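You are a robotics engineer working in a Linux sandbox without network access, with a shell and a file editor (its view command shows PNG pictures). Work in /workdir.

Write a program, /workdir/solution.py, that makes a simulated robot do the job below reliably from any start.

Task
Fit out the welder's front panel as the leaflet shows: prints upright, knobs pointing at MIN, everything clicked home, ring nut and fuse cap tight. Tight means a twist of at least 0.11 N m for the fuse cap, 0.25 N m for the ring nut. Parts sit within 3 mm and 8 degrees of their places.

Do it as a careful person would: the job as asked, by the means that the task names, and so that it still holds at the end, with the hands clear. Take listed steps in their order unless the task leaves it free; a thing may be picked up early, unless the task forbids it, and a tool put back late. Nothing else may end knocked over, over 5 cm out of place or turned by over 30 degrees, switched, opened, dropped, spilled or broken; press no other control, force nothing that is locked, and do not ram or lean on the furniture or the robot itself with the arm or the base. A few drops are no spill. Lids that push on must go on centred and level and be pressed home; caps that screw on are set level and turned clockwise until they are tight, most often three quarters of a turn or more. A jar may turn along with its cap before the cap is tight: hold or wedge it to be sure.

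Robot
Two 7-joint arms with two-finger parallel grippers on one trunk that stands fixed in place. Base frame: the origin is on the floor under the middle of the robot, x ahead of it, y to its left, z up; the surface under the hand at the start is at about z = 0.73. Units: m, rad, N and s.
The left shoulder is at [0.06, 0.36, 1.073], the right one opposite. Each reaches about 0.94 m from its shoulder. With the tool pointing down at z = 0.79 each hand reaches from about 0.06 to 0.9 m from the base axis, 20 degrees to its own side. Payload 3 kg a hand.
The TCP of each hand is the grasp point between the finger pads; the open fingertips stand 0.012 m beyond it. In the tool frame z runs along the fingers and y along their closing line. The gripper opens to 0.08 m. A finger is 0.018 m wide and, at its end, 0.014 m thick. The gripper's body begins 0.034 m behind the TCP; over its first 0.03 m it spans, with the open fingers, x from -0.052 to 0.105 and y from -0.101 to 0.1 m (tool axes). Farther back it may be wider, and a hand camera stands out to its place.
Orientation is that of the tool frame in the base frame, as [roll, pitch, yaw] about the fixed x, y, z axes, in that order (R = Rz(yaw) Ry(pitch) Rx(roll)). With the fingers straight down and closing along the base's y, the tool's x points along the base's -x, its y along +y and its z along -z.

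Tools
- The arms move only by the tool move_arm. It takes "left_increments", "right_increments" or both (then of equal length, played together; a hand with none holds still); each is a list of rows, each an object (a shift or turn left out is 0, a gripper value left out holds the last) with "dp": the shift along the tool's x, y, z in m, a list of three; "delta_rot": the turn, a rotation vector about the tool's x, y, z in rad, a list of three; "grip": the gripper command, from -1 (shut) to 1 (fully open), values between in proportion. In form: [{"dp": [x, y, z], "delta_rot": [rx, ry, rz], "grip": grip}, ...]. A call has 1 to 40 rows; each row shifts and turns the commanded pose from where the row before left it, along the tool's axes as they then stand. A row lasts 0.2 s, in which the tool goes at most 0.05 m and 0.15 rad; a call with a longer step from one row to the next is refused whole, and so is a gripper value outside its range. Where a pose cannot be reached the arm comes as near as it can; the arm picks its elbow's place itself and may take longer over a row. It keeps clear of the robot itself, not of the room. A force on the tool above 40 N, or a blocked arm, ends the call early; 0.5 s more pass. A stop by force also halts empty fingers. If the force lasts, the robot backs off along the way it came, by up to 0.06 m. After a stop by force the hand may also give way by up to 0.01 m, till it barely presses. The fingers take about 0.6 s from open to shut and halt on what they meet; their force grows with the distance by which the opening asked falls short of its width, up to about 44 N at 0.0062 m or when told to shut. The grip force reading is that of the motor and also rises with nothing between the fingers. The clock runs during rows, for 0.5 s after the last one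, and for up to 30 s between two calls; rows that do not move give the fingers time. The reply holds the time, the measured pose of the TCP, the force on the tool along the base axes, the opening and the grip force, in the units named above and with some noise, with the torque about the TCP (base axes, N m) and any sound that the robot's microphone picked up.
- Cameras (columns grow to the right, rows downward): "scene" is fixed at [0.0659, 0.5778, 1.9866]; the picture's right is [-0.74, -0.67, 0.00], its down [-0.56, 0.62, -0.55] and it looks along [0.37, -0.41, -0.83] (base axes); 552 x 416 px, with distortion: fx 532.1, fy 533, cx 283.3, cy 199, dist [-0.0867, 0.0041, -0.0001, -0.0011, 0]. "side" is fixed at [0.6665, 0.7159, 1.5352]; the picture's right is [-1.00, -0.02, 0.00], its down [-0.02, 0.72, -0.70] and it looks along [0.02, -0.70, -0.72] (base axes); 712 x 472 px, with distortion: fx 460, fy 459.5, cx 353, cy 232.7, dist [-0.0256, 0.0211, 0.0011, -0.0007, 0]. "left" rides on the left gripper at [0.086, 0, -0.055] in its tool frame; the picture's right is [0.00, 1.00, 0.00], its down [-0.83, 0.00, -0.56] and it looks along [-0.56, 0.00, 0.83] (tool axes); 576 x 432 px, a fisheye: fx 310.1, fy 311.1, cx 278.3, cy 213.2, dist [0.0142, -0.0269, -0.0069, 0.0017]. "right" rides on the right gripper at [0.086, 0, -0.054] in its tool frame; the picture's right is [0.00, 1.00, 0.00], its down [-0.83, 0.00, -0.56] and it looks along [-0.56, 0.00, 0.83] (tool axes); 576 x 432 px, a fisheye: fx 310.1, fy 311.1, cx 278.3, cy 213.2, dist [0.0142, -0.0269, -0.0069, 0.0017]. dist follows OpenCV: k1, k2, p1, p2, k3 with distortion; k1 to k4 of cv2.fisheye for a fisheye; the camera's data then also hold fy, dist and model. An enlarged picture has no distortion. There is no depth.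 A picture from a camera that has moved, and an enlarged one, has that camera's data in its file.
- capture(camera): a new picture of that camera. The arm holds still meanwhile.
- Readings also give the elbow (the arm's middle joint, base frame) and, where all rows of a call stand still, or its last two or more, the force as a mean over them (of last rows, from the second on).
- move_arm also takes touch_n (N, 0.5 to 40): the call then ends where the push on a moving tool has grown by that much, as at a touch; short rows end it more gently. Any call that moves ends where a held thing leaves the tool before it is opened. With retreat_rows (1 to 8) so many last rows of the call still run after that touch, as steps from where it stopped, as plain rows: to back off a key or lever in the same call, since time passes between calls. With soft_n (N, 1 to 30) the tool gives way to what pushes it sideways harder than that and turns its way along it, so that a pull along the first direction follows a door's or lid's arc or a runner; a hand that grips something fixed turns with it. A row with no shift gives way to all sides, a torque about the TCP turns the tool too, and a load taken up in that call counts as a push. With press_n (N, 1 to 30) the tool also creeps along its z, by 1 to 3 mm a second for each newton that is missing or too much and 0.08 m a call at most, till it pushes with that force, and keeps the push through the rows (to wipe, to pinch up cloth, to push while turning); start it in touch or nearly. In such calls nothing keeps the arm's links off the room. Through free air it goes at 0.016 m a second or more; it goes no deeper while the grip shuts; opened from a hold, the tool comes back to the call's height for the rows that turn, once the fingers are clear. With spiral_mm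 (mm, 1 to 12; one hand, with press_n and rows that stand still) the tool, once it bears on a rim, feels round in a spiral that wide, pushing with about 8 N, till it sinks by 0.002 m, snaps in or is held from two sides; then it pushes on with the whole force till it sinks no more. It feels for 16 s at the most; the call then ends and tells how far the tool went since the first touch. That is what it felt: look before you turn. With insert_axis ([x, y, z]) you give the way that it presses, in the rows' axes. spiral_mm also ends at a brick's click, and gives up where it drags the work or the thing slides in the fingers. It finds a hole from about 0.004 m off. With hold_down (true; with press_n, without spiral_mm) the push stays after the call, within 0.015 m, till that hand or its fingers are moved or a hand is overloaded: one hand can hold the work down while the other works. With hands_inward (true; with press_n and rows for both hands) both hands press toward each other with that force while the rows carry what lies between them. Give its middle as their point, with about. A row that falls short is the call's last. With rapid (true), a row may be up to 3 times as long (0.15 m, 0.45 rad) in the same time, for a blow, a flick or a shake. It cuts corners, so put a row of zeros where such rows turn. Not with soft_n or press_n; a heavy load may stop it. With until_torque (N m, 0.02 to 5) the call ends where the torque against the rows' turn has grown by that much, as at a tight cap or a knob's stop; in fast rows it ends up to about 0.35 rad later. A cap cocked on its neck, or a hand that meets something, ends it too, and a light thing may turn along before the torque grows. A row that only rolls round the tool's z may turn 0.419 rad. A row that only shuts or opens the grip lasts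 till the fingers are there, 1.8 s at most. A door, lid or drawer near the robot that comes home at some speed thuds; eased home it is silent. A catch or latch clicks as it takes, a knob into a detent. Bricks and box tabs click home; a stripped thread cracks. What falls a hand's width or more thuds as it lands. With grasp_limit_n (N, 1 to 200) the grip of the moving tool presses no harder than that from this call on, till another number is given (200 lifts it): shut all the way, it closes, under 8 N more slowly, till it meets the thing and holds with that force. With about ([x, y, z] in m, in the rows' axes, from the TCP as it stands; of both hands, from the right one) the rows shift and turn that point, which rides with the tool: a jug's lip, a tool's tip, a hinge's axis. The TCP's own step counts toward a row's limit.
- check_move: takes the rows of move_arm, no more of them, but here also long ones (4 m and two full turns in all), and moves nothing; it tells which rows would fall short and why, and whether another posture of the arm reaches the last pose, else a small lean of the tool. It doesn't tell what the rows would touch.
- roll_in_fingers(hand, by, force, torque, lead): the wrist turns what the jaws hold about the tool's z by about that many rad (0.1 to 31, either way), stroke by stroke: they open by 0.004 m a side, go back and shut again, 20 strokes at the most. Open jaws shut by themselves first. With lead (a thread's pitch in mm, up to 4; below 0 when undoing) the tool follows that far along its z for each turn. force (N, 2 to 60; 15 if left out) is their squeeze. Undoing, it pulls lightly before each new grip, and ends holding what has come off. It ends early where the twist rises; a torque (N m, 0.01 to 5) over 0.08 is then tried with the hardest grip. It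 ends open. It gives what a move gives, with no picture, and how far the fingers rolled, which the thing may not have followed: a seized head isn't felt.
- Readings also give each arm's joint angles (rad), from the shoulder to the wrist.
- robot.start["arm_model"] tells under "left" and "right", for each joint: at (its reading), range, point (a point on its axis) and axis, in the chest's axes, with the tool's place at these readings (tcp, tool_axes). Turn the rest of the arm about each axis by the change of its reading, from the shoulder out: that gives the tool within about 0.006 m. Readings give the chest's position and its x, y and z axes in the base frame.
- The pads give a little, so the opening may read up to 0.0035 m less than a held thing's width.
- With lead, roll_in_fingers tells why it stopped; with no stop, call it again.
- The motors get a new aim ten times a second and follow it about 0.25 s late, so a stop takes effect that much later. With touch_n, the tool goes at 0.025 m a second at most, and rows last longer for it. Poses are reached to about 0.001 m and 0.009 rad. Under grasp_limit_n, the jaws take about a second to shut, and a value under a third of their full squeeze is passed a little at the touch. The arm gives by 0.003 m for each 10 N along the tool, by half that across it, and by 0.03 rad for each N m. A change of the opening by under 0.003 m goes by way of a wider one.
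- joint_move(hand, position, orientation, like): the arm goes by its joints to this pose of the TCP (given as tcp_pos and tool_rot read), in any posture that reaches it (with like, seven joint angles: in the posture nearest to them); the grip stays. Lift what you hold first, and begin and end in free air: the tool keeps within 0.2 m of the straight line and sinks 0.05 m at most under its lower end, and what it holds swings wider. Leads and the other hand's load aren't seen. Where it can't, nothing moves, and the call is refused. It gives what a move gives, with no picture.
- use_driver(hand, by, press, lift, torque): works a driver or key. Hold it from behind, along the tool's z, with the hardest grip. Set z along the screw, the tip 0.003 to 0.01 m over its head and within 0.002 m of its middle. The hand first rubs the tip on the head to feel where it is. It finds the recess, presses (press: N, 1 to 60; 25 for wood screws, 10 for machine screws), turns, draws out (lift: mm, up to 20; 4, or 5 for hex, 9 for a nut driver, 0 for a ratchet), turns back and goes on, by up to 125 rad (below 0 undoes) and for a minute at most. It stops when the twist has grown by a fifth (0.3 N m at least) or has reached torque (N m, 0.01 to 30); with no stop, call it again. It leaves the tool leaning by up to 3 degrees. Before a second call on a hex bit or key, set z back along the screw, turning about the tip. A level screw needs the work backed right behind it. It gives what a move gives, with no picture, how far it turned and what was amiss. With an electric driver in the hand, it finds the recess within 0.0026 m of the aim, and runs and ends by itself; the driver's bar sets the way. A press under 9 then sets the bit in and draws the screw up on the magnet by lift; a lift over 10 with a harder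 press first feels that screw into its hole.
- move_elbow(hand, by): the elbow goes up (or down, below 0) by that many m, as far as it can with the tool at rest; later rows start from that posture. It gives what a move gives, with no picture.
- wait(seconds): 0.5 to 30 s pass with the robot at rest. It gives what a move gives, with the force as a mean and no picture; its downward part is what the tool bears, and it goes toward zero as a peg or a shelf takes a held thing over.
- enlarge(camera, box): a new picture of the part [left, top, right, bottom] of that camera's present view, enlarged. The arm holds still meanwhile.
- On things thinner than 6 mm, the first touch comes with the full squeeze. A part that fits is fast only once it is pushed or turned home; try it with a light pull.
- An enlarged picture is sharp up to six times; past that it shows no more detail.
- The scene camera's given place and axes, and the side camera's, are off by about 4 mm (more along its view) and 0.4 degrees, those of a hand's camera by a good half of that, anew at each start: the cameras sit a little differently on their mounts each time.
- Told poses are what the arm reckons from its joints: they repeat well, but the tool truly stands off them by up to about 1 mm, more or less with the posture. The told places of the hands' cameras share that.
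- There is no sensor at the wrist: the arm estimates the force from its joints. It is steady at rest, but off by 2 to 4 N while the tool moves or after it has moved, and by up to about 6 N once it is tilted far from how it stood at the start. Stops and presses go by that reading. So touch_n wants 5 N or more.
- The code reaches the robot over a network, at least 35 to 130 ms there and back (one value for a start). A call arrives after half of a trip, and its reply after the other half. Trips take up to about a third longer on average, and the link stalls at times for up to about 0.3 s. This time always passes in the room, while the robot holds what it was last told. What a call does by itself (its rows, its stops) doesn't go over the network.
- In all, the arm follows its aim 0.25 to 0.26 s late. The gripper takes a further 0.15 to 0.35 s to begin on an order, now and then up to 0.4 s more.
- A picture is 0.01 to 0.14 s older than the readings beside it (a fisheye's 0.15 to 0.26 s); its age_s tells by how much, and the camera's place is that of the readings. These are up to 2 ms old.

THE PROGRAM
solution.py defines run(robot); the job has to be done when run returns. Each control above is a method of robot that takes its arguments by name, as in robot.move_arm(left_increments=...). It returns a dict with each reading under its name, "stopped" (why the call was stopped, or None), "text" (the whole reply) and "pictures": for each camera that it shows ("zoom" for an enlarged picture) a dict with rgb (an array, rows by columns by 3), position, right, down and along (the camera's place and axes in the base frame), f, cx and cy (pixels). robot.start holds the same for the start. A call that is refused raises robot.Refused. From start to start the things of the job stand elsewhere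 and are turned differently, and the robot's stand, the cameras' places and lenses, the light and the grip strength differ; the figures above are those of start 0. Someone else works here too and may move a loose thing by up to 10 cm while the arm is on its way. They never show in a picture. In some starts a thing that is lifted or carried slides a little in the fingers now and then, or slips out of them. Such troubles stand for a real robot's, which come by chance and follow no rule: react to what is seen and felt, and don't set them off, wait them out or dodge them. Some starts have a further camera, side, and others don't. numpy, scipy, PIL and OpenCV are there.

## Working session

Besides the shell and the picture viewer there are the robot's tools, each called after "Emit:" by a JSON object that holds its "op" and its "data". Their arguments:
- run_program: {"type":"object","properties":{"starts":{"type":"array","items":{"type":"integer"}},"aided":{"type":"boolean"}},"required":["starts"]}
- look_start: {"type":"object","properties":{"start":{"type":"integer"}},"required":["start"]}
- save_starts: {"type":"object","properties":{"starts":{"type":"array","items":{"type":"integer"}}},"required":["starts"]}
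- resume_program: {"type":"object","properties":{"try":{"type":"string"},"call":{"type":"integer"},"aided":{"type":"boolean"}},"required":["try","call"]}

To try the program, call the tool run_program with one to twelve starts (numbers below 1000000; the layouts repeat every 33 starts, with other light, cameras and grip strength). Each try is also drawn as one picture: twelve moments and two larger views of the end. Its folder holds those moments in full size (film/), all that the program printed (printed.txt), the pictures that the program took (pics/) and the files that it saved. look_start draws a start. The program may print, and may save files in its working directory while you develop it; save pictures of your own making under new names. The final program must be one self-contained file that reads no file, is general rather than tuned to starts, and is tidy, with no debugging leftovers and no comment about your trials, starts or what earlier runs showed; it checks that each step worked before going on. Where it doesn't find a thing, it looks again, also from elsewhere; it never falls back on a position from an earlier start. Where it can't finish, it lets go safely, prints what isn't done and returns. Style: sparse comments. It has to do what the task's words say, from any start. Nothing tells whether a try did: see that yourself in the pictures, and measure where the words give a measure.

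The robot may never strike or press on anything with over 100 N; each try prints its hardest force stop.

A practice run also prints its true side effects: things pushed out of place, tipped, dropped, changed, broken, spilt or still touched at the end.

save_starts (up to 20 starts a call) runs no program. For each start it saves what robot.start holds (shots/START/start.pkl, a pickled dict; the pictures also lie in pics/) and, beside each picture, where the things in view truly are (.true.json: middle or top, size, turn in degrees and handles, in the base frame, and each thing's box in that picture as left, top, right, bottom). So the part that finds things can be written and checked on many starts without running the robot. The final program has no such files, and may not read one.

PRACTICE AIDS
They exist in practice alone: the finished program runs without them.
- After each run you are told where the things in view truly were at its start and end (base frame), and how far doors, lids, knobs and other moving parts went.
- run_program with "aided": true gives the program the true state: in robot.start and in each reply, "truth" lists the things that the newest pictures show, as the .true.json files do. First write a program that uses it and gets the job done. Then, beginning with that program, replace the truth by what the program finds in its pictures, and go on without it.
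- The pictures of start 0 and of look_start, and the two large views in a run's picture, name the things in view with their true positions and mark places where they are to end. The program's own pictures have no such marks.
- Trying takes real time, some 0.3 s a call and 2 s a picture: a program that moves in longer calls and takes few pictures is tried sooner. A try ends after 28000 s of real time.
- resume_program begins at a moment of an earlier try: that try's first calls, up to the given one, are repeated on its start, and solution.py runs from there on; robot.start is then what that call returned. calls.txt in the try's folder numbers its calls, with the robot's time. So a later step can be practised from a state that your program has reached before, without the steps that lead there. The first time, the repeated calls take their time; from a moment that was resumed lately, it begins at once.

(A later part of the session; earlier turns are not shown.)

```bash
cd /workdir; cat src/g_job.py
```

```text
# ---------------------------------------------------------------- the job

TRAVEL_Z = 0.865
HOVER = 0.045


def at_least(pose, z):
    return raised(pose, max(0, z - pose[2, 3]))


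def way_up(pose):
    """The steepest way out for fingers that stand beside a part."""
    way = np.array([0, 0, 1]) - pose[2, 1] * pose[:3, 1]
    return way / np.linalg.norm(way)


class Job:
    def __init__(self, robot):
        self.robot = robot
        self.arms = {name: Arm(robot, name) for name in HANDS}
        self.parts = leaflet_steps()
        self.guesses, self.failures = [], []
        self.bench, self.panel, self.panels = None, None, None

    def room(self, without=None):
        return Room(self.bench, [part for part in self.parts if part is not without])

    # ------------------------------------------------------------ moving

    def park(self, arm):
        rest = frame((0.33, SIDE[arm.name] * 0.36, 1.05), DOWN)
        if arm.near(rest, 0.02, 0.2):
            return False
        if self.bench is None:
            arm.move(at_least(arm.pose, 1.02), rest)
        else:
            self.travel(arm, rest, self.room())
        if arm.twist > 0.15 and arm.near(rest, 0.02, 0.2):
            arm.untwist()
        return True

    def use(self, name):
        """That arm in a good posture, with the other one out of its way."""
        self.park(self.arms[HANDS[1 - HANDS.index(name)]])
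        if self.arms[name].twist > 0.8:
            self.park(self.arms[name])
        return self.arms[name]

    @staticmethod
    def route(name, start, goal, room):
        """Poses that lead up, across and down to the goal, as clear of everything as can be."""
        def drawn_back(pose):
            return shifted(pose, [min(0, 0.56 - pose[0, 3]), 0, 0])

        best = (np.inf, None)
        for height, detour in itertools.product((TRAVEL_Z, 0.93, 1.03), (False, True)):
            up, over = at_least(start, height), at_least(goal, height)
            way = [up, drawn_back(up), drawn_back(over), over] if detour else [up, over]
            path = np.array(path_through(name, way, 0.02))
            fault = np.maximum(0.03 - room.clearance(name, path, 0.06, 0.014, 0.014), 0).sum()
            fault += 0.05 * np.isinf(strain(name, path)).sum()
            if fault < best[0] - 0.002:
                best = fault, way
            if not fault:
                break
        return [*best[1], goal]

    def travel(self, arm, goal, room, **options):
        return arm.move(*self.route(arm.name, arm.pose, goal, room), **options)

    def reachable(self, arm, stops, room):
        """Asks the robot whether the arm can follow the routes through the stops."""
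        way = [arm.pose]
        for stop in stops:
            way += self.route(arm.name, way[-1], stop, room)
        path = path_through(arm.name, way, 0.5, 0.6)
        try:
            reply = self.robot.check_move(**{arm.name + "_increments": Arm.rows(path)})
        except self.robot.Refused:
            return True
        log('check', arm.name, reply['text'][:230]) if 'fall short' in reply['text'] else None #DEV
        return "fall short" not in reply["text"]

    # ------------------------------------------------------------ looking

    def wide_view(self, arm):
        return View(self.robot.capture(camera=arm.name)["pictures"][arm.name], arm)

    def zoom(self, arm, point, reach):
        """An enlarged view of what lies within reach of the point."""
        lens = arm.lens
        local = apply(inverse(arm.pose @ arm.mount @ frame(arm.correction[:3], turn(arm.correction[3:]))), point)
        middle = lens_pixels(local, lens["f"], np.array([lens["cx"], lens["cy"]]), lens["dist"])
        size = np.array(lens["rgb"].shape[1::-1])
        half = int(np.clip(lens["f"] * math.atan2(reach, np.linalg.norm(local)), 46, size[1] / 2 - 2))
        column, row = (int(c) for c in np.clip(middle, half, size - half))
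        reply = self.robot.enlarge(camera=arm.name, box=[column - half, row - half, column + half, row + half])
        return View(reply["pictures"]["zoom"], arm)

    def vantages(self, arm, point, distances, count, room):
        """Tool poses from which the camera sees the point well, from different sides."""
        poses, rays, costs = [], [], []
        for heading, slant, distance in itertools.product(np.arange(-150, 181, 30) * DEG,
                                                          np.array([10, 24, 38, 50]) * DEG, distances):
            rays.append(yawed(heading) @ (math.sin(slant), 0, -math.cos(slant)))
            poses.append(arm.looking(point - distance * rays[-1], heading, slant))
            hidden = 1 - self.bench.in_sight(point + disc(0.025, -0.004, 8), point - distance * rays[-1]).mean()
            costs.append(4 * hidden + 8 * (distance - distances[0]) + 0.4 * slant ** 2)
        poses, rays = np.array(poses), np.array(rays)
        costs = costs + 0.5 * strain(arm.name, poses)
        costs[room.clearance(arm.name, poses, 0.08, 0.014, 0.014) < 0.02] = np.inf
        chosen = []
        while len(chosen) < count and np.isfinite(costs.min()):
            chosen.append(costs.argmin())
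            costs += 1.5 * np.exp(-np.square(rays - rays[chosen[-1]]).sum(-1) / 0.4)
            costs[chosen[-1]] = np.inf
        return sorted(poses[chosen], key=lambda pose: attitude(arm.name, pose)[2])

    def views_of(self, arm, point, distances, count, reach=None):
        room, views = self.room(), []
        for pose in self.vantages(arm, point, distances, count, room):
            self.travel(arm, pose, room, pause=2)
            views.append(self.zoom(arm, point, reach) if reach else self.wide_view(arm))
        return views

    def sweep(self):
        """Wide views of the whole bench, lane by lane from the middle outward."""
        views = []
        for name in HANDS:
            arm, stations = self.use(name), [(0.43, 14), (0.56, 24), (0.68, 34)]
            self.park(arm)
            for lane in (0.11, 0.32, 0.53):
                if lane > 0.4:
                    _, _, right, left = mat_extent(mat_seen(views))
                    lane = min(lane, (left if name == "left" else -right) - 0.14)
                    if lane < 0.37:
                        break
                for x, slant in stations:
                    arm.move(arm.looking((x, SIDE[name] * lane, 1.06), 0, slant * DEG), pause=2)
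                    views.append(self.wide_view(arm))
                stations.reverse()
        return views

    def survey(self):
        """Finds the panel, the bench's fixed things and the loose parts."""
        views = self.sweep()
        panel = find_panel(views)
        if panel is None:
            raise Trouble("the panel is not to be seen")
        if self.panel is None:
            self.bench = Bench(views, panel)
            near = [view for name in HANDS[::-1]
                    for view in self.views_of(self.use(name), panel[:3, 3], (0.25, 0.32), 5, 0.14)]
            self.panel, self.panels = calibrate(near, panel)
            for view in views:
                view.place(view.arm.correction)
            log('panel', self.panel[:3, 3], lean_and_yaw(self.panel[:3, :3])[1] / DEG, 'arms', (self.panels['left'] - self.panel)[:3, 3] * 1000, [a.correction * 1000 for a in self.arms.values()]) #DEV
        self.bench = Bench(views, self.panel)
        self.guesses = []
        self.search(views, ~self.bench.panel)

    def search(self, views, region):
        """Replaces what is known of the region by what the views show."""
        parts = [part for part in self.parts if not part.mounted]
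        self.guesses = [guess for guess in self.guesses if not self.bench.height(guess.middle, region)]
        self.guesses += guess_places([part for part in parts if part.shape is not FUSE], views, self.bench, region)
        self.assign()
        log('search', ' '.join(f'{p.name[:2]}{p.name.split()[-1][0]}:' + (describe(p.guess) if p.guess else 'NONE') for p in parts)) #DEV

    def assign(self):
        chosen = share_out([guess for guess in self.guesses if not guess.part.mounted])
        for part in self.parts:
            if not part.mounted:
                part.guess = chosen.get(part)
                part.pose = part.guess and part.guess.pose

    def forget(self, point, radius):
        self.guesses = [guess for guess in self.guesses if np.linalg.norm((guess.middle - point)[:2]) > radius]

    def nearer_hand(self, point):
        return "left" if point[1] > 0 else "right"

    def inspect(self, part, hand=None):
        """Looks closely at where the part is thought to be, and settles what is there."""
        point, doubtful = part.middle, tilt_of(part.pose) > 0.01 or not part.guess.coloured
        hints = {part: []}
        for guess in sorted(self.guesses, key=lambda guess: -guess.worth):
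            if guess.overlaps(part.guess) and guess.worth > 0.15 * part.guess.worth and not guess.part.mounted:
                hints.setdefault(guess.part, []).extend([guess.pose] * (tilt_of(guess.pose) > 0.01))
        for other in self.parts:
            unsure = not (other.mounted or other.guess and other.guess.coloured and other.guess.agreement > 0.45)
            if doubtful and unsure and FUSE not in (part.shape, other.shape):
                hints.setdefault(other, [])
        reach = max(other.shape.radius for other in hints) + LOOK_MARGIN + 0.008
        arm = self.use(hand or self.nearer_hand(point))
        views = self.views_of(arm, point, (0.21, 0.27, 0.35), 3 if doubtful else 2, reach)
        if not views:
            raise Trouble(f"there is no view of the {part.name}")
        self.forget(point, 0.6 * part.shape.radius)
        found = close_guesses(list(hints), views, point[:2], self.bench, hints)
        self.guesses += found
        self.assign()
        log('inspect', part.name, arm.name, len(views), [g.part.name + ':' + describe(g) for g in sorted(found, key=lambda g: -g.worth)[:3]]) #DEV

    def look_for_fuse(self, part):
        """The fuse is too small for the wide views: the boards are searched enlarged."""
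        labels, count = ndimage.label(self.bench.boards)
        for label in sorted(range(1, count + 1), key=lambda label: ndimage.center_of_mass(labels == label)[1]):
            middle = BENCH.at(ndimage.center_of_mass(labels == label), BOARD_Z)
            views = self.views_of(self.use(self.nearer_hand(middle)), middle, (0.33, 0.38), 3, 0.14)
            found = fuse_guesses(part, views, middle, self.bench)
            self.guesses += found
            log('fuse', [describe(g) for g in found]) #DEV
            if any(guess.agreement > 0.4 for guess in found):
                break
        self.assign()

    def look_around(self, point):
        arm = self.use(self.nearer_hand(point))
        views = self.views_of(arm, np.r_[point[:2], TABLE_Z], (0.32, 0.38), 4)
        region = np.linalg.norm(BENCH.points(0)[..., :2] - point[:2], axis=-1) < 0.16
        for part in self.parts:
            if part.mounted:
                region &= np.linalg.norm((BENCH.points(0) - part.middle)[..., :2], axis=-1) > part.shape.radius
        self.search(views, region)

    def find(self, part):
        """Makes sure of where the part is, searching ever wider if it is not where it was."""
        searches = [lambda: self.look_around(part.last_seen)] if part.last_seen is not None else []
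        searches += [lambda: self.look_for_fuse(part)] if part.shape is FUSE else []
        searches += [self.survey] + searches
        while True:
            for _ in range(4):
                if part.guess is None or part.guess.worth < 12 and searches or part.guess.views:
                    break
                plans = plans_for(part, self.room(part), self.panels) if tilt_of(part.pose) < 0.01 else []
                first = part.last_seen is None
                part.last_seen = part.middle if first else part.last_seen
                searches[:0] = [lambda: self.look_around(part.last_seen)] * first
                self.inspect(part, plans[0].hand if plans else None)
            if part.guess is not None and part.guess.views:
                part.last_seen = part.middle
                return
            if not searches:
                raise Trouble(f"the {part.name} is not to be found")
            searches.pop(0)()

    # ------------------------------------------------------------ taking and setting down

    def choose(self, part):
        room, refused = self.room(part), []
        for plan in plans_for(part, room, self.panels, self.failures):
            stops = np.array([part.pose @ plan.grip, plan.goal @ plan.hold])
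            if any(hand == plan.hand and np.abs(stops - other).max() < 0.3 for hand, other in refused):
                continue
            arm = self.use(plan.hand)
            if self.reachable(arm, stops, room) or self.park(arm) and self.reachable(arm, stops, room):
                log('plan', part.name, plan.hand, 'final' if plan.final else 'stage', f'{plan.cost:.1f} pitch {np.arccos(-plan.hold[2, 2]) / DEG:.0f} at', plan.hold[:3, 3] * 1000, f'w {plan.width * 1000:.0f} open {plan.opening * 1000:.0f} rel {plan.release * 1000:.0f} goal', plan.goal[:3, 3], f'tilt {tilt_of(plan.goal) / DEG:.0f}') #DEV
                return plan
            refused.append((plan.hand, stops))
            if len(refused) > 7:
                break
        return None

    def last_look(self, arm, part):
        """From just above the part: it must still be there, and its pose is made more exact."""
        guess = part.guess
        view = self.zoom(arm, part.middle, part.shape.radius + LOOK_MARGIN + 0.004)
        *earlier, last = fine_patches([part], [*guess.views, view], part.middle, self.bench)
        alone = refine([last], guess.shape, guess.pose, np.eye(6)[:2], [3 * MM])
        here, there = (agreement([last], guess.shape, pose) for pose in (guess.pose, alone))
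        log('last look', describe(Guess(part, guess.shape, guess.pose, [last])), f'bare {last.bare(guess.shape, guess.pose):.2f} there {there:.2f} alone', (alone - guess.pose)[:3, 3] * 1000) #DEV
        if (last.bare(guess.shape, guess.pose) > 0.3 and here < 0.3
                or np.linalg.norm((alone - guess.pose)[:3, 3]) > 3.5 * MM and there > max(here + 0.15, 0.4)):
            raise Trouble(f"the {part.name} has moved")
        if here > 0.5 * guess.agreement:
            freedoms = freedoms_of(guess.shape, guess.pose, tilt_of(guess.pose) < 0.01)
            part.pose = refine([last] * len(earlier) + earlier, guess.shape, guess.pose, freedoms, [0.7 * MM])

    def take(self, arm, part, plan):
        grip = part.pose @ plan.grip
        back = way_up(grip)
        if not self.travel(arm, shifted(grip, HOVER * back), self.room(part), opening=plan.opening, pause=2):
            self.failures.append((arm.name, grip))
            self.park(arm)
            raise Trouble(f"the arm does not get to the {part.name}")
        self.last_look(arm, part)
        grip = part.pose @ plan.grip
        self.failures.append((arm.name, grip))
        arm.settle(shifted(grip, 0.7 * HOVER * back))
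        if not arm.ease(grip) or not arm.settle(grip):
            log('blocked', (arm.pose - grip)[:3, 3] * 1000, arm.reply['stopped']) #DEV
            arm.move(shifted(arm.pose, HOVER * back), step=0.01)
            raise Trouble(f"the fingers do not get to the {part.name}")
        arm.shut(15 if part.shape is FUSE else 200)
        log('grip', f'{arm.opening * 1000:.1f} of {plan.width * 1000:.1f}', arm.reply[arm.name + '_force']) #DEV
        slack = 2 * MM if plan.final else 9 * MM
        if not max(plan.width - 4.5 * MM, 2.5 * MM) < arm.opening < plan.width + slack:
            self.let_go(arm, plan.opening)
            raise Trouble(f"the fingers missed the {part.name}")
        self.failures.pop()
        self.forget(part.middle, 0.6 * part.shape.radius)
        self.guesses = [guess for guess in self.guesses if guess.part is not part or not guess.views]
        part.pose = part.guess = None
        arm.move(shifted(grip, HOVER * back), step=0.012)
        self.check_held(arm, part)

    @staticmethod
    def check_held(arm, part):
        if arm.reply["stopped"]:
            arm.rest()
        part.last_seen = arm.pose[:3, 3]
        if arm.opening < 2.5 * MM:
            raise Trouble(f"the {part.name} slipped out of the fingers")

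    def carry(self, arm, part, goal):
        for _ in range(2):
            arrived = self.travel(arm, goal, self.room())
            self.check_held(arm, part)
            if arrived:
                return
        raise Trouble(f"the {part.name} cannot be carried there")

    def let_go(self, arm, opening):
        arm.open(max(opening, arm.opening + 4 * MM))
        arm.move(shifted(arm.pose, HOVER * way_up(arm.pose)), step=0.012, pause=2)

    def put_down(self, arm, part, plan):
        down = plan.goal @ plan.hold
        self.carry(arm, part, raised(down, 0.025))
        arm.ease(raised(down, 0.3 * MM), 6)
        self.check_held(arm, part)
        pose = arm.pose @ inverse(plan.hold)
        log('put down', (arm.pose - down)[:3, 3] * 1000, arm.reply['stopped']) #DEV
        self.let_go(arm, plan.release)
        if tilt_of(pose) < 40 * DEG:
            pose = resting(part.shape, yawed(lean_and_yaw(pose[:3, :3])[1]), pose[:2, 3], TABLE_Z)
        self.guesses += [Guess(other, other.shape, pose) for other in self.parts
                         if other is part or other.twin_of(part) and not other.mounted]
        self.assign()

    # ------------------------------------------------------------ mounting

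    def insert(self, arm, part, plan):
        """Feels the part into its hole; returns whether it went in."""
        seat, depth = plan.goal @ plan.hold, part.entry - part.seat
        above = raised(seat, depth + 4 * MM)
        self.carry(arm, part, raised(above, 0.022))
        arm.settle(raised(above, 0.022))
        self.zoom(arm, apply(arm.pose @ inverse(plan.hold), part.shape.middle), part.shape.radius + 0.012) #DEV
        log('in hand', part.name, truth_in_hand(part, arm.pose @ inverse(plan.hold))) #DEV
        pressing = {"insert_axis": (-seat[2, :3]).tolist(), "press_n": 25 if part.clicks else 12}
        for spiral in (3, 6):
            arm.heard = ""
            if arm.ease(above):
                arm.settle(above)
            self.check_held(arm, part)
            arm.send([{}] * 10, spiral_mm=spiral, **pressing)
            self.check_held(arm, part)
            log('insert', (arm.pose - seat)[:3, 3] * 1000, arm.heard, str(arm.reply['stopped'])[-70:], f'{arm.opening * 1000:.1f}', arm.reply[arm.name + '_force']) #DEV
            sunk = arm.pose[2, 3] - seat[2, 3] < 0.33 * depth
            if part.clicks and sunk and "snap" not in arm.heard:
                arm.send([{}] * 8, **pressing | {"press_n": 30})
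                log('press', (arm.pose - seat)[:3, 3] * 1000, arm.heard) #DEV
            if "snap" in arm.heard or sunk and not part.clicks:
                return True
            arm.move(raised(arm.pose, above[2, 3] + 3 * MM - arm.pose[2, 3]), step=0.008)
        return False

    def screw(self, arm, part, plan):
        """Turns the part till it is tight; returns whether it went far enough for that to be so."""
        lead, travel, torque = part.thread
        seat, rolled = plan.goal @ plan.hold, 0
        if not arm.near(seat, 2.5 * MM, 0.03):
            arm.open(arm.opening + 5 * MM)
            arm.ease(seat)
        while rolled < 40:
            reply = arm.reply = self.robot.roll_in_fingers(hand=arm.name, by=12, force=30, torque=torque, lead=lead)
            log('roll', reply['fingers rolled'], reply['stopped'], reply.get('heard'), arm.pose[:3, 3]) #DEV
            rolled += max(reply["fingers rolled"], 1)
            if reply["stopped"] and rolled > 0.7 * 2 * math.pi * travel / lead:
                return True
        return False

    def mount(self, arm, part, plan):
        if not self.insert(arm, part, plan):
            raise Trouble(f"the {part.name} does not go in")
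        if part.thread:
            self.screw(arm, part, plan)
        self.let_go(arm, 0 if part.thread else plan.release)
        part.pose, part.mounted = raised(plan.goal, -part.thread[1] * MM if part.thread else 0), True
        head = FUSE_IN_HOLDER if part.shape is FUSE else part.head
        view = self.zoom(arm, apply(part.pose, head.middle), part.shape.radius + LOOK_MARGIN)
        patches = fine_patches([part], [view], apply(part.pose, head.middle), None)
        pose = refine(patches, head, best_spin(patches, head, part.pose), [np.eye(6)[2], np.eye(6)[5]], [1.5 * MM, 0.5 * MM])
        log('mounted', describe(Guess(part, head, pose, patches)), f'dz {(pose - part.pose)[2, 3] * 1000:.1f} yaw {lean_and_yaw(pose[:3, :3] @ self.panel[:3, :3].T)[1] / DEG:.1f}') #DEV
        self.assign()

    def handle(self, part):
        """Takes the part and mounts it, or brings it to where that will be possible."""
        self.find(part)
        plan = self.choose(part)
        if plan is None:
            raise Trouble(f"there is no way to take the {part.name}")
        arm = self.use(plan.hand)
        try:
            self.take(arm, part, plan)
            (self.mount if plan.final else self.put_down)(arm, part, plan)
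        except Trouble:
            if part.pose is None and arm.opening > 2.5 * MM:
                arm.move(raised(arm.pose, 0.02), step=0.01)
                if set_down(plan, part.shape, np.eye(3), self.room(), self.room().free_spots(3)):
                    self.put_down(arm, part, plan)
            elif part.guess is not None:
                part.guess.views = None
            raise

    def fit(self, part):
        troubles = []
        for _ in range(7):
            try:
                self.handle(part)
            except Trouble as trouble:
                print(trouble)
                troubles.append(str(trouble))
                if troubles.count(troubles[-1]) > (0 if "no way" in troubles[-1] or "not to be found" in troubles[-1] else 2): #DEV
                    break #DEV
            if part.mounted:
                return True
        return False

    def run(self):
        self.survey()
        for part in self.parts:
            if not self.fit(part):
                print(f"not done: the {part.name}")
        for arm in self.arms.values():
            self.park(arm)


def run(robot):
    robot = Spy(robot) #DEV
    job = Job(robot)
    robot.job = job #DEV
    try: #DEV
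        job.run()
    finally: #DEV
        robot.finish() #DEV
```

```bash
cd /workdir; cat src/f_plan.py; cat dev/odd.py dev/spy.py
```

```text
# ---------------------------------------------------------------- room and reach

def box_surface(x, y, z, step):
    axes = [np.linspace(low, high, math.ceil((high - low) / step) + 1) for low, high in (x, y, z)]
    points = np.stack(np.meshgrid(*axes, indexing="ij"), -1)
    outer = np.ones(points.shape[:3], bool)
    outer[1:-1, 1:-1, 1:-1] = False
    return points[outer] * MM


# Boxes in the tool frame (mm); a finger's y counts from its pad.
FINGER_BOXES = [((-9, 9), (0, 14), (3, 12)), ((-9.5, 9.5), (0, 17), (-7, -2)), ((-10, 10), (3, 23), (-17, -12)),
                ((-11, 11), (3, 28), (-30, -22))]
BODY_BOXES = [((-31, 31), (-101, 101), (-100, -34)), ((-52, 115), (-18, 18), (-85, -45)),
              ((-50, 50), (-50, 50), (-260, -100))]
FINGER = np.vstack([box_surface(*box, 5) for box in FINGER_BOXES])
BODY = np.vstack([box_surface(*box, step) for box, step in zip(BODY_BOXES, (17, 17, 34))])
HAND_CORNERS = np.vstack([corners(*box) for box in FINGER_BOXES + BODY_BOXES]) * MM
WRIST_BALL = np.vstack([disc(0.14, 0, 12), disc(0.11, -0.045, 10), disc(0.05, -0.068, 5)])
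PAD = corners((-9, 9), (0,), (-7, 12)) * MM
# From tight to roomy: the fingers' gap beside the part, the margins round fingers and body, and the cost.
FITS = [(2 * MM, 0, 0, 10), (2 * MM, 0, 5 * MM, 4), (3.5 * MM, 2 * MM, 8 * MM, 1), (6 * MM, 6 * MM, 14 * MM, 0)]
THREAD_SLACK = 8 * DEG


def wrists(name, poses):
    """Where the wrist is for these tool poses, and how far its last joint is off the middle of its range."""
    along = poses[:, :3, 2]
    away = poses[:, :3, 3] - 0.207 * along - SHOULDER[name]
    radial = away - along * (away * along).sum(-1, keepdims=True)
    radial /= np.linalg.norm(radial, axis=-1, keepdims=True)
    roll = np.arctan2(-(radial * poses[:, :3, 1]).sum(-1), -(radial * poses[:, :3, 0]).sum(-1))
    return SHOULDER[name] + away - 0.088 * radial, wrap(roll + SIDE[name] * 45 * DEG)


def strain(name, poses):
    """How awkward each tool pose is for the arm; infinite out of reach."""
    wrist, roll = wrists(name, poses)
    spare = 0.714 - np.linalg.norm(wrist - SHOULDER[name], axis=-1)
    outward = (poses[:, :3, 3] - SHOULDER[name]) * (1, 1, 0)
    outward /= np.linalg.norm(outward, axis=-1, keepdims=True)
    inward = np.maximum(-(poses[:, :3, 2] * outward).sum(-1), 0)
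    sideways = np.cross(outward, poses[:, :3, 2])[:, 2]
    cost = (roll / (140 * DEG)) ** 6 + np.clip(1 - spare / 0.02, 0, 1) ** 2 + 3 * inward ** 2 + 1.5 * sideways ** 2
    return np.where((spare > 0) & (np.abs(roll) < 155 * DEG), cost, np.inf)


class Room:
    """Where a hand fits, among the bench's things and the given parts."""

    def __init__(self, bench, parts):
        self.bench, tops = bench, np.zeros(BENCH.shape, np.float32)
        bodies = [apply(part.pose, body) for part in parts if part.pose is not None for body in part.shape.bodies]
        for body in sorted(bodies, key=lambda body: body[:, 2].max()):
            BENCH.fill(tops, body, body[:, 2].max())
        self.heights, self.widened = np.maximum(bench.floor, tops), {}

    def over(self, points, margin):
        """The least height of each set of points over what is under them or within the margin."""
        if margin not in self.widened:
            self.widened[margin] = cv2.dilate(self.heights, disc_kernel(2 * margin))
        return (points[..., 2] - self.bench.height(points, self.widened[margin])).min(-1)

    def clearance(self, name, poses, openings, margin, berth):
        axes, places = poses[:, :3, :3].transpose(0, 2, 1), poses[:, None, :3, 3]
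        aside = axes[:, None, 1] * np.reshape(openings, (-1, 1, 1)) / 2
        fingers = np.concatenate([FINGER @ axes + aside, FINGER * (1, -1, 1) @ axes - aside], 1) + places
        return np.min([self.over(fingers, margin), self.over(BODY @ axes + places, berth) - berth / 2,
                       self.over(wrists(name, poses)[0][:, None] + WRIST_BALL, berth + 0.01) - berth / 2], 0)

    def fit(self, name, poses, widths, lift):
        """For each tool pose its cost (infinite where it will not do) and the opening there is room for."""
        effort, widths = strain(name, poses), np.broadcast_to(widths, len(poses))
        costs, openings = np.full(len(poses), np.inf), np.zeros(len(poses))
        left = np.flatnonzero(np.isfinite(effort))
        for gap, margin, berth, cost in FITS:
            if len(left):
                left = left[self.clearance(name, poses[left], widths[left] + 2 * gap, margin, berth) > lift]
                costs[left], openings[left] = effort[left] + cost, widths[left] + 2 * gap
        return costs, openings

    def free_spots(self, count):
        """Clear places on the mat that both hands reach easily."""
        points = BENCH.points(TABLE_Z)
        bare = np.uint8((self.heights < TABLE_Z + 2 * MM) & self.bench.inside)
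        worth = np.minimum(cv2.distanceTransform(bare, cv2.DIST_L2, 5) * BENCH.cell, 0.09)
        worth -= 0.15 * np.linalg.norm(points[..., :2] - (0.45, 0), axis=-1) + (points[..., 0] < 0.37)
        spots = []
        for _ in range(count):
            spots.append(points[np.unravel_index(worth.argmax(), worth.shape)][:2])
            worth[np.linalg.norm(points[..., :2] - spots[-1], axis=-1) < 0.07] = -2
        return spots


# ---------------------------------------------------------------- holds

class Plan:
    """One arm takes a part with a hold (the tool's pose in the part's frame) and sets it down at goal."""

    def __init__(self, cost, hand, hold, width, opening, goal=None, release=None, final=False):
        self.cost, self.hand, self.hold, self.width, self.opening = cost, hand, hold, width, opening
        self.grip, self.goal, self.release, self.final = hold, goal, release, final


def azimuths(shape):
    return np.arange(0, 360, 90 if shape.square else 10) * DEG


def width_profile(shape, azimuth):
    """Heights along the shape, and its width at each between fingers that come from that side."""
    levels = np.arange(0.25 * MM, shape.hull[:, 2].max(), 0.5 * MM)
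    widths = np.zeros(len(levels))
    for body in shape.bodies:
        inside = (levels > body[:, 2].min()) & (levels < body[:, 2].max())
        widths[inside] = np.maximum(widths[inside], np.ptp(body @ yawed(azimuth)[:, 1]))
    return levels, widths


def mounting_plans(part, room, panels):
    """Ways to take an upright part straight to its place."""
    holds, widths, pitches = [], [], []
    for azimuth in azimuths(part.shape):
        width = np.interp(part.tip + 2 * MM, *width_profile(part.shape, azimuth))
        for pitch in [0] if part.thread else range(-50, 51, 10):
            rotation = yawed(azimuth) @ turn([0, pitch * DEG, 0]) @ DOWN
            holds.append(frame((0, 0, part.tip - (PAD @ rotation[2]).min()), rotation))
            widths.append(width)
            pitches.append(pitch)
    holds, widths, pitches = np.array(holds), np.array(widths), np.array(pitches)
    plans = []
    for hand in HANDS:
        places = part.target(panels[hand]) @ holds
        if part.thread:
            places = places @ frame(rotation=yawed(THREAD_SLACK))
        taking, openings = room.fit(hand, part.pose @ holds, widths, 0.2 * MM)
        setting, releases = room.fit(hand, places, widths, 0.2 * MM)
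        for i in np.flatnonzero(np.isfinite(taking)):
            j = i if part.shape.turned else np.where(pitches == pitches[i], setting, np.inf).argmin()
            if np.isfinite(setting[j]) and pitches[j] == pitches[i]:
                cost = taking[i] + setting[j] + (pitches[i] / 18) ** 2 + widths[i] / 0.1
                plans.append(Plan(cost, hand, holds[i], widths[i], openings[i], places[j] @ inverse(holds[i]),
                                  releases[j], True))
    return plans


def side_grips(shape, azimuth):
    """Holds from that side across the shape's axis, in a frame turned that way: pose, width and cost."""
    levels, widths = width_profile(shape, azimuth)
    hull = shape.hull @ yawed(azimuth)
    for pitch in np.arange(-180, 180, 5 if shape.square else 10) * DEG:
        rotation = turn([0, pitch, 0]) @ DOWN
        extent = corners((-9, 9), (0,), (-20, 12)) @ rotation[2] * MM
        for aside, height in itertools.product(np.arange(-8, 9, 4) * MM, np.arange(-0.008, levels[-1] + 0.01, 0.002)):
            x, z = np.outer(rotation[2, ::2], levels - height) - aside * rotation[0, ::2, None]
            passed = (levels > height + extent.min() - 1.5 * MM) & (levels < height + extent.max() + 1.5 * MM)
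            width = widths[passed].max(initial=0)
            held = (np.abs(x) < 7 * MM) & (np.abs(z - 2 * MM) < 8 * MM) & (widths > width - 0.8 * MM)
            if held.sum() >= 5 and ((hull - (aside, 0, height)) @ rotation[:, 2]).min() > -30 * MM:
                off_pad = np.hypot(x[held].mean(), z[held].mean() - 3 * MM) / (7 * MM)
                yield frame((aside, 0, height), rotation), width, 12 / held.sum() + off_pad ** 2


def end_grips(shape):
    height = shape.hull[:, 2].max()
    for flip, back in itertools.product((1, -1), (0, 3, 6)):
        rotation = np.array([(0, 0, 1), (flip, 0, 0), (0, flip, 0)], float)
        yield frame((-back * MM, 0, height / 2), rotation), height, 3 + (back / 6) ** 2


def ways_down(shape, azimuth, standing):
    """Tilts (about the y of a frame turned by azimuth) from which the shape settles upright, or else on
    its side; each with its cost."""
    hull = shape.hull @ yawed(azimuth)
    if standing:
        tipping = math.atan2(hull[hull[:, 2] < 0.1 * MM, 0].max(), 1.25 * shape.middle[2])
        return [(tilt, 3 * (tilt / tipping) ** 2 + abs(tilt)) for tilt in np.arange(-35, 36, 5) * DEG
                if abs(tilt) < 0.6 * tipping]
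    tilts = np.arange(70, 111) * DEG
    rest = tilts[((shape.middle - hull) @ [np.sin(tilts), 0 * tilts, np.cos(tilts)]).max(0).argmin()]
    return [(side * (rest + off), 12 + 8 * abs(off)) for side in (-1, 1) for off in np.arange(-10, 16, 5) * DEG]


def best_tilt(shape, azimuth, hold, ways):
    """The cheapest of the ways down that keeps the hand off the table, and its cost."""
    tilts, costs = np.array(ways).T
    ups = np.array([np.sin(tilts), 0 * tilts, np.cos(tilts)])
    spare = (apply(hold, HAND_CORNERS) @ ups).min(0) - (shape.hull @ yawed(azimuth) @ ups).min(0)
    lean = np.arccos(np.clip(-hold[:3, 2] @ ups, -1, 1))
    costs = np.where(spare > 2 * MM, costs + (lean / (45 * DEG)) ** 2 + np.clip(1 - spare / (6 * MM), 0, 1), np.inf)
    return tilts[costs.argmin()], costs.min()


@functools.cache
def carrying_holds(shape, standing):
    """Holds in which the shape can be set down: poses, widths, costs and its rotations when down."""
    holds = []
    for azimuth in azimuths(shape):
        if shape.square or not azimuth:
            ways = ways_down(shape, azimuth, standing)
            grips = [*side_grips(shape, azimuth), *([] if standing else end_grips(shape))]
            grips = [(*grip, *best_tilt(shape, azimuth, grip[0], ways)) for grip in grips]
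        turned = frame(rotation=yawed(azimuth))
        holds += [(turned @ pose, width, cost + extra, turn([0, -tilt, 0]) @ yawed(-azimuth))
                  for pose, width, cost, tilt, extra in grips if extra < np.inf]
    return [np.array(column) for column in zip(*holds)]


def set_down(plan, shape, rotation, room, spots):
    """Completes the plan with a place on the mat; returns whether there is one."""
    goals = np.array([resting(shape, yawed(yaw * DEG) @ rotation, spot, TABLE_Z)
                      for spot in spots for yaw in range(0, 360, 15)])
    costs, releases = room.fit(plan.hand, goals @ plan.hold, np.ptp(shape.hull @ plan.hold[:3, 1]), MM)
    # A part on its side is easiest to take again if its top points at the robot.
    costs += np.repeat(np.arange(len(spots)), 24) * 0.5 + (goals[:, 0, 2] + 1) * (rotation[2, 2] < 0.7)
    best = costs.argmin()
    plan.goal, plan.release, plan.cost = goals[best], releases[best], plan.cost + costs[best]
    return np.isfinite(costs[best])


def loose_grips(shape, holds, costs):
    """Variants of the holds of a flat-sided part: off its middle, or askew so that it turns in the fingers.

    Returns which hold each comes from, that hold as it will be, the tool's pose on the part, and costs."""
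    along = np.cross(holds[:, :3, 1], (0, 0, 1))
    lengths = np.ptp(along @ shape.hull.T, axis=1)
    variants = []
    for slide, skew in itertools.product(np.arange(-3, 4) / 3, np.arange(-30, 31, 10) * DEG):
        slid = holds.copy()
        slid[:, :3, 3] += along * slide * (lengths[:, None] / 2 - 9 * MM)
        askew = slid.copy()
        askew[:, :3, :3] = yawed(skew) @ slid[:, :3, :3]
        variants.append((np.arange(len(holds)), slid, askew, costs + 2 * slide ** 2 + (skew / (13 * DEG)) ** 2))
    return [np.concatenate(column) for column in zip(*variants)]


def staging_plans(part, room, standing, loosely=False, count=5):
    """Ways to bring a part to a free place on the mat, upright or else on its side."""
    holds, widths, costs, rotations = carrying_holds(part.shape, standing)
    heights = part.pose[2, :3] @ holds[:, :3, :3]
    costs = costs + (np.arccos(np.clip(-heights[:, 2], -1, 1)) / (45 * DEG)) ** 2 + (heights[:, 1] / 0.2) ** 2
    usable = (heights[:, 2] < -0.49) & (np.abs(heights[:, 1]) < 0.45)
    holds, widths, costs, rotations = (column[usable] for column in (holds, widths, costs, rotations))
    source, grips = np.arange(len(holds)), holds
    if loosely and len(holds):
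        source, holds, grips, costs = loose_grips(part.shape, holds, costs)
    poses, spots, plans = part.pose @ grips, room.free_spots(2), []
    for hand in HANDS:
        rough = costs + strain(hand, poses)
        order, found = rough.argsort()[:np.isfinite(rough).sum()], []
        for chunk in np.split(order, range(250, len(order), 250))[:120 * bool(len(order))]:
            if len(found) > count and min(found)[0] < rough[chunk[0]] + 1:
                break
            spans = 2 * np.abs(((part.shape.hull - grips[chunk, None, :3, 3]) * grips[chunk, None, :3, 1]).sum(-1)).max(1)
            taking, openings = room.fit(hand, poses[chunk], np.minimum(spans, 0.068), 1.5 * MM)
            found += [entry for entry in zip(costs[chunk] + taking, chunk, openings) if entry[0] < np.inf]
        taken = []
        for cost, i, opening in sorted(found):
            if len(taken) < count and all(np.trace(grips[i][:3, :3].T @ other) < 2.93 for other in taken):
                taken.append(grips[i][:3, :3])
                plan = Plan(cost + 2, hand, holds[i], widths[source[i]], opening)
                plan.grip = grips[i]
                plans += [plan] if set_down(plan, part.shape, rotations[source[i]], room, spots) else []
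    return plans


def plans_for(part, room, panels, failures=()):
    """Ways to bring the part to its place, or nearer to that, the best first.

    failures: the hands and tool poses with which taking it has not worked."""
    plans = []

    def consider(more):
        for plan in more:
            plan.cost += 6 * sum(hand == plan.hand and np.abs((part.pose @ plan.grip - pose) * (1, 1, 1, 20)).max() < 0.3
                                 for hand, pose in failures)
        plans.extend(more)
        return min((plan.cost for plan in plans), default=np.inf)

    best = consider(mounting_plans(part, room, panels) if tilt_of(part.pose) < 0.01 else [])
    if best > 3.5 and part.shape is not FUSE:
        best = consider(staging_plans(part, room, True))
    if best > 9 and part.shape.square:
        best = consider(staging_plans(part, room, True, loosely=True))
    if best > 14 and tilt_of(part.pose) > 40 * DEG:
        consider(staging_plans(part, room, False))
    return sorted(plans, key=lambda plan: plan.cost)

def run(robot):
    "only the awkward parts, until they can be mounted directly"
    robot = Spy(robot); job = Job(robot); robot.job = job
    try:
        job.survey()
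        for part in job.parts:
            if part.shape is FUSE: continue
            t = _truth(part)
            def easy():
                return part.pose is not None and tilt_of(part.pose) < .01 and (p := plans_for(part, job.room(part), job.panels)) and p[0].final and p[0].cost < 5
            if t and t['tilt'] < 3 and easy() and np.linalg.norm(part.middle - t['centre']) < .005: continue
            log('ODD', part.name, t and t['centre'], t and t['tilt'])
            for attempt in range(6):
                try:
                    job.find(part)
                    if easy(): log('EASY', part.name, describe(part.guess)); break
                    job.handle(part)
                    if part.mounted: log('EASY mounted', part.name); break
                except Trouble as e:
                    print(e)
                    if 'no way' in str(e) or 'be found' in str(e): break
            else: print('GAVE UP', part.name)
    finally:
        robot.finish()


# ---- development only
import time as _time, pickle as _pickle
DEBUG = {}
TRUTH = {}
_LOG = []
_T0 = _time.time()
_SPY = []
_print = print
np.set_printoptions(precision=4, suppress=True, linewidth=200)
def _fmt(a):
    if isinstance(a, np.ndarray): return '[' + ' '.join(f'{x:.1f}' if np.abs(a).max() > 1.3 or a.size > 3 or np.abs(a).max() < .3 and 0 else f'{x:.4g}' for x in np.round(a.ravel(), 4)) + ']'
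    if isinstance(a, (list, tuple)): return '[' + ', '.join(map(_fmt, a)) + ']'
    if isinstance(a, float): return f'{a:.4g}'
    return str(a)
def log(*a):
    _LOG.append(f'#{_SPY[0].n if _SPY else 0} ' + ' '.join(map(_fmt, a)))
    try: open('log.txt', 'a').write(_LOG[-1] + '\n') if _SPY else None
    except Exception: pass
def print(*a, **k):
    log('!!', *a); _print(*a, **k)
def _truth(part):
    return TRUTH.get('panel fuse' if part.name == 'fuse' else part.name)
def describe(g):
    t = _truth(g.part); s = f'{g.agreement * 100:.0f}/{g.colour * 100:.0f}/w{g.worth:.0f}'
    tl = tilt_of(g.pose) / DEG
    m = apply(g.pose, g.part.shape.middle)
    if t is None: return s + f'@{m[0]:.3f},{m[1]:.3f}' + (f',T{tl:.0f}' if tl > .5 else '')
    e = (m - t['centre']) * 1000
    s += f' e{e[0]:.1f},{e[1]:.1f}' + (f',z{e[2]:.1f}' if abs(e[2]) > 1 else '') if np.linalg.norm(e) < 20 else f' FAR@{m[0]:.3f},{m[1]:.3f}'
    if tl > .5 or t['tilt']: s += f" T{tl:.0f}/{t['tilt']}"
    elif g.shape.turned: s += f" y{wrap(lean_and_yaw(g.pose[:3, :3])[1] - t['yaw'] * DEG) / DEG:.1f}"
    return s
def truth_in_hand(part, pose):
    t = _truth(part)
    if t is None: return ''
    return (np.array(t['centre']) - apply(pose, part.shape.middle)) * 1000, 'tilt', t['tilt'], 'yaw', t['yaw']
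class Spy:
    def __init__(s, robot):
        s.r, s.n, s.start, s.Refused, s.pics = robot, 0, robot.start, robot.Refused, []
        _SPY.append(s); s.take(robot.start); s.last = robot.start
    def take(s, r):
        for t in r.get('truth') or []: TRUTH[t['name']] = t
    def __getattr__(s, name):
        f = getattr(s.r, name)
        def call(**k):
            r = f(**k); s.n += 1
            if name in ('capture', 'enlarge'):
                s.take(r); h = k['camera']
                if h in HANDS:
                    a = s.job.arms[h]
                    s.pics.append(dict(n=s.n, hand=h, kind=name, pose=a.pose, opening=a.opening, correction=a.correction.copy(), tones=list(a.mat_tones)[-40:], truth={t['name']: t for t in r.get('truth') or []}))
            elif name != 'check_move':
                s.last = r
                if r.get('heard') and 'spiral_mm' not in k or r['stopped'] and 'spiral_mm' not in k and name == 'move_arm': log('  .', name, r.get('heard'), r['stopped'], [np.round(r[h + '_tcp_pos'], 3).tolist() for h in HANDS if h + '_increments' in k])
            return r
        return call
    def finish(s):
        job = s.job
        try:
            _pickle.dump(dict(pics=s.pics, panel=job.panel, panels=job.panels, bench={k: (v.astype(np.float16) if k == 'floor' and 0 else v) for k, v in vars(job.bench).items()}), open('data.pkl', 'wb'))
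        except Exception as e: _print('dump', e)
        _print(f"calls {s.n} clock {s.last['clock']:.0f} real {_time.time() - _T0:.0f}")
```

```bash
cd /workdir; cat src/e_find.py
```

```text
# ---------------------------------------------------------------- finding the parts

LOOK_MARGIN = 0.022


def standing_out(views, bench, region):
    """For each cell, how surely something stands there on the mat, a board or the panel."""
    rim = grown(bench.jig, 3 * MM) & (grown(~bench.panel, 8 * MM))
    reached = np.min([np.linalg.norm(BENCH.points(0)[..., :2] - SHOULDER[name][:2], axis=-1) for name in HANDS], 0) < 0.95
    region = region & reached & (np.abs(BENCH.points(0)[..., 1]) < 0.68)
    cells = np.argwhere(region & bench.inside & ~grown(bench.foreign, 6 * MM) & ~rim)
    where = tuple(cells.T)
    on_panel = bench.panel[where].astype(int)
    sure = np.zeros(BENCH.shape, np.float32)
    levels = np.array([9, 17, 25]) * MM
    total, weights = np.zeros((3, len(cells))), np.full((3, len(cells)), 0.1)
    for view in views:
        mat = likeness(view.tones, MAT, 0.12)
        board = likeness(view.tones, BOARD, 0.06) * (view.tones[..., 0] > -0.3)
        panel = np.maximum(likeness(view.tones, PANEL_FACE, 0.2), likeness(view.tones, (0, *NEUTRAL), 0.2))
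        odd = 1 - np.minimum(2 * np.dstack([np.maximum(mat, board), panel]), 1)
        for i, level in enumerate(levels):
            points = BENCH.at(cells, level)
            points[:, 2] += bench.floor[where]
            rays = view.position - points
            steep = rays[:, 2] / np.linalg.norm(rays, axis=1)
            near = np.flatnonzero(steep > 0.65)
            columns, rows = np.round(view.project(points[near])).astype(int).T
            inside = (columns >= 0) & (columns < odd.shape[1]) & (rows >= 0) & (rows < odd.shape[0])
            near, rows, columns = near[inside], rows[inside], columns[inside]
            weight = steep[near] ** 4 * view.valid[rows, columns] * bench.in_sight(points[near], view.position)
            total[i, near] += weight * odd[rows, columns, on_panel[near]]
            weights[i, near] += weight
    sure[where] = (total / weights).max(0)
    return sure


def sites_of(sure):
    """The middles of the things that stand out, the largest first."""
    solid_cells = opened(ndimage.binary_fill_holes(sure > 0.62), 6 * MM)
    depth = cv2.GaussianBlur(cv2.distanceTransform(np.uint8(solid_cells), cv2.DIST_L2, 5), (0, 0), 1)
    peaks = np.argwhere((depth == cv2.dilate(depth, disc_kernel(18 * MM))) & (depth > 1.0))
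    sites = []
    for cell in sorted(peaks, key=lambda c: -depth[tuple(c)]):
        if all(np.linalg.norm(cell - other) > 1.2 * depth[tuple(other)] + 4 for other in sites):
            sites.append(cell)
    return [BENCH.at(cell, 0)[:2] for cell in sites[:45]]


def best_views(views, point, bench, count):
    """Views that show the point well, from different sides."""
    ring = point + disc(0.03, 0, 8)
    worth = {}
    for view in views:
        ray = view.position - point
        shown = (view.resample(view.valid, ring[None])[1][0] & bench.in_sight(ring, view.position)).mean()
        if shown > 0.3:
            worth[view] = shown * ray[2] ** 2 / np.linalg.norm(ray) ** 4
    chosen = []
    while worth and len(chosen) < count:
        chosen.append(max(worth, key=worth.get))
        del worth[chosen[-1]]
    return chosen


def is_pocket(views, xy):
    """Whether the dark patch there has one outline on a board's top from all sides."""
    points = Grid((xy[0] - 0.032, xy[0] + 0.032), (xy[1] - 0.032, xy[1] + 0.032), MM).points(BOARD_Z)
    blobs = []
    for view in views:
        level, seen = view.resample(view.tones[..., 0], points)
        labels, _ = ndimage.label((level < 0.15) & seen)
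        middle = labels[24:40, 24:40]
        blobs.append(labels == np.bincount(middle[middle > 0], minlength=2)[1:].argmax() + 1)
    common = np.all(blobs, 0).sum()
    return len(views) > 2 and 0.5 * np.any(blobs, 0).sum() < common < 1800


class Guess:
    """A part in a pose, and how well some views bear that out."""

    def __init__(self, part, shape, pose, patches=None):
        self.part, self.shape, self.pose = part, shape, pose
        self.middle = apply(pose, shape.middle)
        self.views, self.credit = None, 8 if part.shape is FUSE else 1
        self.score, self.agreement, self.colour = 400, 0.6, 0.6
        if patches:
            self.score, self.agreement = total_score(patches, shape, pose), agreement(patches, shape, pose)
            score, area = np.mean([patch.colour_score(shape, pose) for patch in patches], 0)
            self.colour = (score + 4) / (area + 12)
        self.coloured = shape.colour not in ("black", "grey", "steel") and self.colour > 0.5
        self.upright = tilt_of(pose) < 0.01

    @property
    def worth(self):
        colour = max(self.colour, 0.3 if self.views else 0.01)
        return max(self.score, 1) * max(self.agreement, 0.01) * colour * self.credit * (1.5 if self.upright else 1)

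    def overlaps(self, other):
        return np.linalg.norm((self.middle - other.middle)[:2]) < 0.42 * (self.shape.radius + other.shape.radius)


def shows_colour(patches, shape, span=0.022):
    """Whether there is any of the shape's most telling material near the patches' middle."""
    half, span = patches[0].half, round(span / patches[0].cell)
    middle = slice(half - span, half + span)
    return max(np.maximum(p.evidence(shape.colour)[middle, middle], 0).sum() for p in patches) > 15


def upright_guesses(part, patches, xy, bench, fine=(1.5 * MM,), span=10 * MM):
    guesses = []
    around = bench.height(xy + disc(0.02, 0, 8)[:, :2])
    for floor in (TABLE_Z, BOARD_Z, PANEL_Z):
        if np.abs(around - floor).min() > 8 * MM:
            continue
        for shape in {part.shape, part.head} if floor == BOARD_Z else [part.shape]:
            pose = best_spin(patches, shape, search(patches, shape, xy, floor, False, span)[0])
            if agreement(patches, shape, pose) > 0.1:
                pose = refine(patches, shape, pose, freedoms_of(shape, pose, True), fine)
                guesses.append(Guess(part, shape, pose, patches))
    return guesses


def lying_guesses(part, patches, xy, bench, tries=1, fine=(2 * MM,), span=10 * MM):
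    shape, floor = part.shape, float(np.percentile(bench.height(xy + disc(0.012, 0, 7)[:, :2]), 30))
    starts = []
    for pose in search(patches, shape, xy, floor, True, span):
        if len(starts) < tries and all(np.trace(pose[:3, :3].T @ other[:3, :3]) < 2.5 for other in starts):
            starts.append(pose)
    return [free_guess(part, patches, pose, fine) for pose in starts]


def propped(guess, bench):
    """Whether anything next to the part could hold it up aslant."""
    lowest = apply(guess.pose, guess.shape.hull)[:, 2].min()
    ring = guess.middle + np.vstack([disc(2 * guess.shape.radius * share, 0) for share in (0.5, 0.85, 1.2)])
    return bench.height(ring).max() > lowest + 3.5 * MM or np.ptp(bench.height(ring[:20])) > 3 * MM


def can_rest(guess, bench):
    """Whether a pose that is not upright is one in which a part can lie."""
    tilt = tilt_of(guess.pose) / DEG
    return tilt > 6 and (60 < tilt < 120 or tilt > 168 or propped(guess, bench))


def free_guess(part, patches, pose, fine):
    shape = part.shape

    def sunk(trial):
        return 3 * (max(TABLE_Z - apply(trial, shape.hull)[:, 2].min(), 0) / MM) ** 2

    for step in fine:
        pose = best_spin(patches, shape, pose)
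        pose = refine(patches, shape, pose, freedoms_of(shape, pose, False), [step], sunk)
    return Guess(part, shape, pose, patches)


def share_out(guesses):
    """One guess for each part, no two in one place, that explain the most together."""
    places = []
    for guess in sorted((g for g in guesses if g.agreement > 0.15), key=lambda g: -g.worth):
        place = next((place for first, place in places if guess.overlaps(first)), None)
        if place is None:
            places.append((guess, place := {}))
        place.setdefault(guess.part, guess)
    parts = list(dict.fromkeys(part for _, place in places for part in place))
    gains = [[math.log1p(place[part].worth / 5) if part in place else 0 for _, place in places] for part in parts]
    pairs = zip(*linear_sum_assignment(np.reshape(gains, (len(parts), len(places))), maximize=True))
    return {parts[i]: places[j][1][parts[i]] for i, j in pairs if parts[i] in places[j][1]}


def guess_places(parts, views, bench, region):
    """Guesses where the parts are, from wide views."""
    sites, guesses = [], []
    for xy in sites_of(standing_out(views, bench, region)):
        point = np.r_[xy, bench.height(xy) + 14 * MM]
        best = best_views(views, point, bench, 4)
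        if best:
            patches = [Patch(view, frame(point), 0.055, 1.25 * MM, bench) for view in best]
            pocket = bench.height(xy, bench.boards) and is_pocket(best, xy)
            guesses += [guess for part in parts if shows_colour(patches, part.shape)
                        for guess in upright_guesses(part, patches, xy, bench) if guess.coloured or not pocket]
            sites += [] if pocket else [(xy, patches)]
    sure = [guess for guess in share_out(guesses).values() if guess.agreement > 0.4 and guess.colour > 0.5]
    sites = [site for site in sites
             if not any(g.coloured and np.linalg.norm(g.middle[:2] - site[0]) < g.shape.radius for g in sure)]
    for part in [part for part in parts if part not in [guess.part for guess in sure]]:
        for coloured in (True, False):
            found = [guess for xy, patches in sites if shows_colour(patches, part.shape) == coloured
                     for guess in lying_guesses(part, patches, xy, bench) if tilt_of(guess.pose) > 6 * DEG]
            guesses += found
            if any(guess.agreement > 0.5 and guess.coloured for guess in found):
                break
    return guesses


def fine_patches(parts, views, point, bench):
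    radii = [part.shape.radius for part in parts]
    cell = 0.25 * MM if min(radii) < 0.0165 else 0.45 * MM
    return [Patch(view, frame(point), max(radii) + LOOK_MARGIN, cell, bench) for view in views]


def fuse_guesses(part, views, middle, bench):
    """The likeliest places of a fuse that stands in a hole of the board round middle."""
    patches = [Patch(view, frame(raised(frame(middle), 6 * MM)[:3, 3]), 0.135, 0.4 * MM) for view in views]
    span = patches[0].half - 40
    pose = resting(part.head, np.eye(3), middle[:2], BOARD_Z)
    scores = sum(patch.scores_around(part.head, pose, span) for patch in patches)
    bare = [cv2.blur(likeness(patch.tones, BOARD, 0.12) * (patch.tones[..., 0] > 0), (55, 55)) for patch in patches]
    scores[np.median(bare, 0)[40:-40, 40:-40] < 0.5] = -np.inf
    guesses = []
    for _ in range(3):
        row, column = np.unravel_index(scores.argmax(), scores.shape)
        scores[max(row - 40, 0):row + 40, max(column - 40, 0):column + 40] = -np.inf
        place = shifted(pose, np.array([column - span, row - span, 0]) * patches[0].cell)
        if bench.height(place[:3, 3], bench.boards):
            fine = fine_patches([part], views, apply(place, part.head.middle), bench)
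            guesses.append(upright_guess(part, part.head, fine, place))
    return guesses


def close_guesses(parts, views, xy, bench, hints):
    """The best poses near xy for each of the parts, from enlarged views."""
    plane = frame(np.r_[xy, np.median(bench.height(xy + disc(0.012, 0, 7)[:, :2])) + 14 * MM])
    reach = max(part.shape.radius for part in parts) + LOOK_MARGIN + 0.01
    cell = 0.4 * MM if parts[0].shape is FUSE else MM
    coarse = [Patch(view, plane, reach, cell, bench) for view in views]
    fine = fine_patches(parts, views, plane[:3, 3], bench)
    guesses = [leaning_instead(upright_guess(part, rough.shape, fine, rough.pose), fine, bench)
               for part in parts for rough in upright_guesses(part, coarse, xy, bench)]
    best = max(guesses, key=lambda guess: guess.score, default=None)
    if not (best and min(best.agreement, best.colour) > 0.55 and (best.coloured or best.shape is FUSE_IN_HOLE)):
        for part in parts:
            rough = lying_guesses(part, coarse, xy, bench, 4)
            rough += [free_guess(part, coarse, pose, [2 * MM]) for pose in hints.get(part, [])]
            rough.sort(key=lambda guess: -guess.score * (1 if can_rest(guess, bench) else 0.8))
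            found = [free_guess(part, fine, guess.pose, (1.5 * MM, 0.6 * MM)) for guess in rough[:2]]
            guesses += [guess for guess in found if tilt_of(guess.pose) > 6 * DEG]
    guesses = [guess for guess in guesses if guess.agreement > 0.3 and np.linalg.norm(guess.middle[:2] - xy) < 0.025]
    for guess in guesses:
        guess.views = views
        guess.credit *= 3 * (guess.score / max(other.score for other in guesses)) ** 6
        guess.credit *= 1 if guess.upright or can_rest(guess, bench) else 0.5
        if "ink" in guess.shape.materials:
            score, area = np.mean([patch.ink_score(guess.shape, guess.pose) for patch in fine], 0)
            guess.credit *= np.clip((score + 2) / (area + 2), 0.25, 1)
    return guesses


def upright_guess(part, shape, patches, pose):
    pose = best_spin(patches, shape, pose)
    return Guess(part, shape, refine(patches, shape, pose, freedoms_of(shape, pose, True), [0.7 * MM]), patches)


def leaning_instead(guess, patches, bench):
    """The guess, or a better one in which the part leans on an edge next to it."""
    if guess.shape is not guess.part.shape or not propped(guess, bench):
        return guess
    leaning = free_guess(guess.part, patches, guess.pose, (2 * MM, 0.7 * MM))
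    return leaning if tilt_of(leaning.pose) > 6 * DEG and leaning.score > 1.04 * guess.score else guess
```

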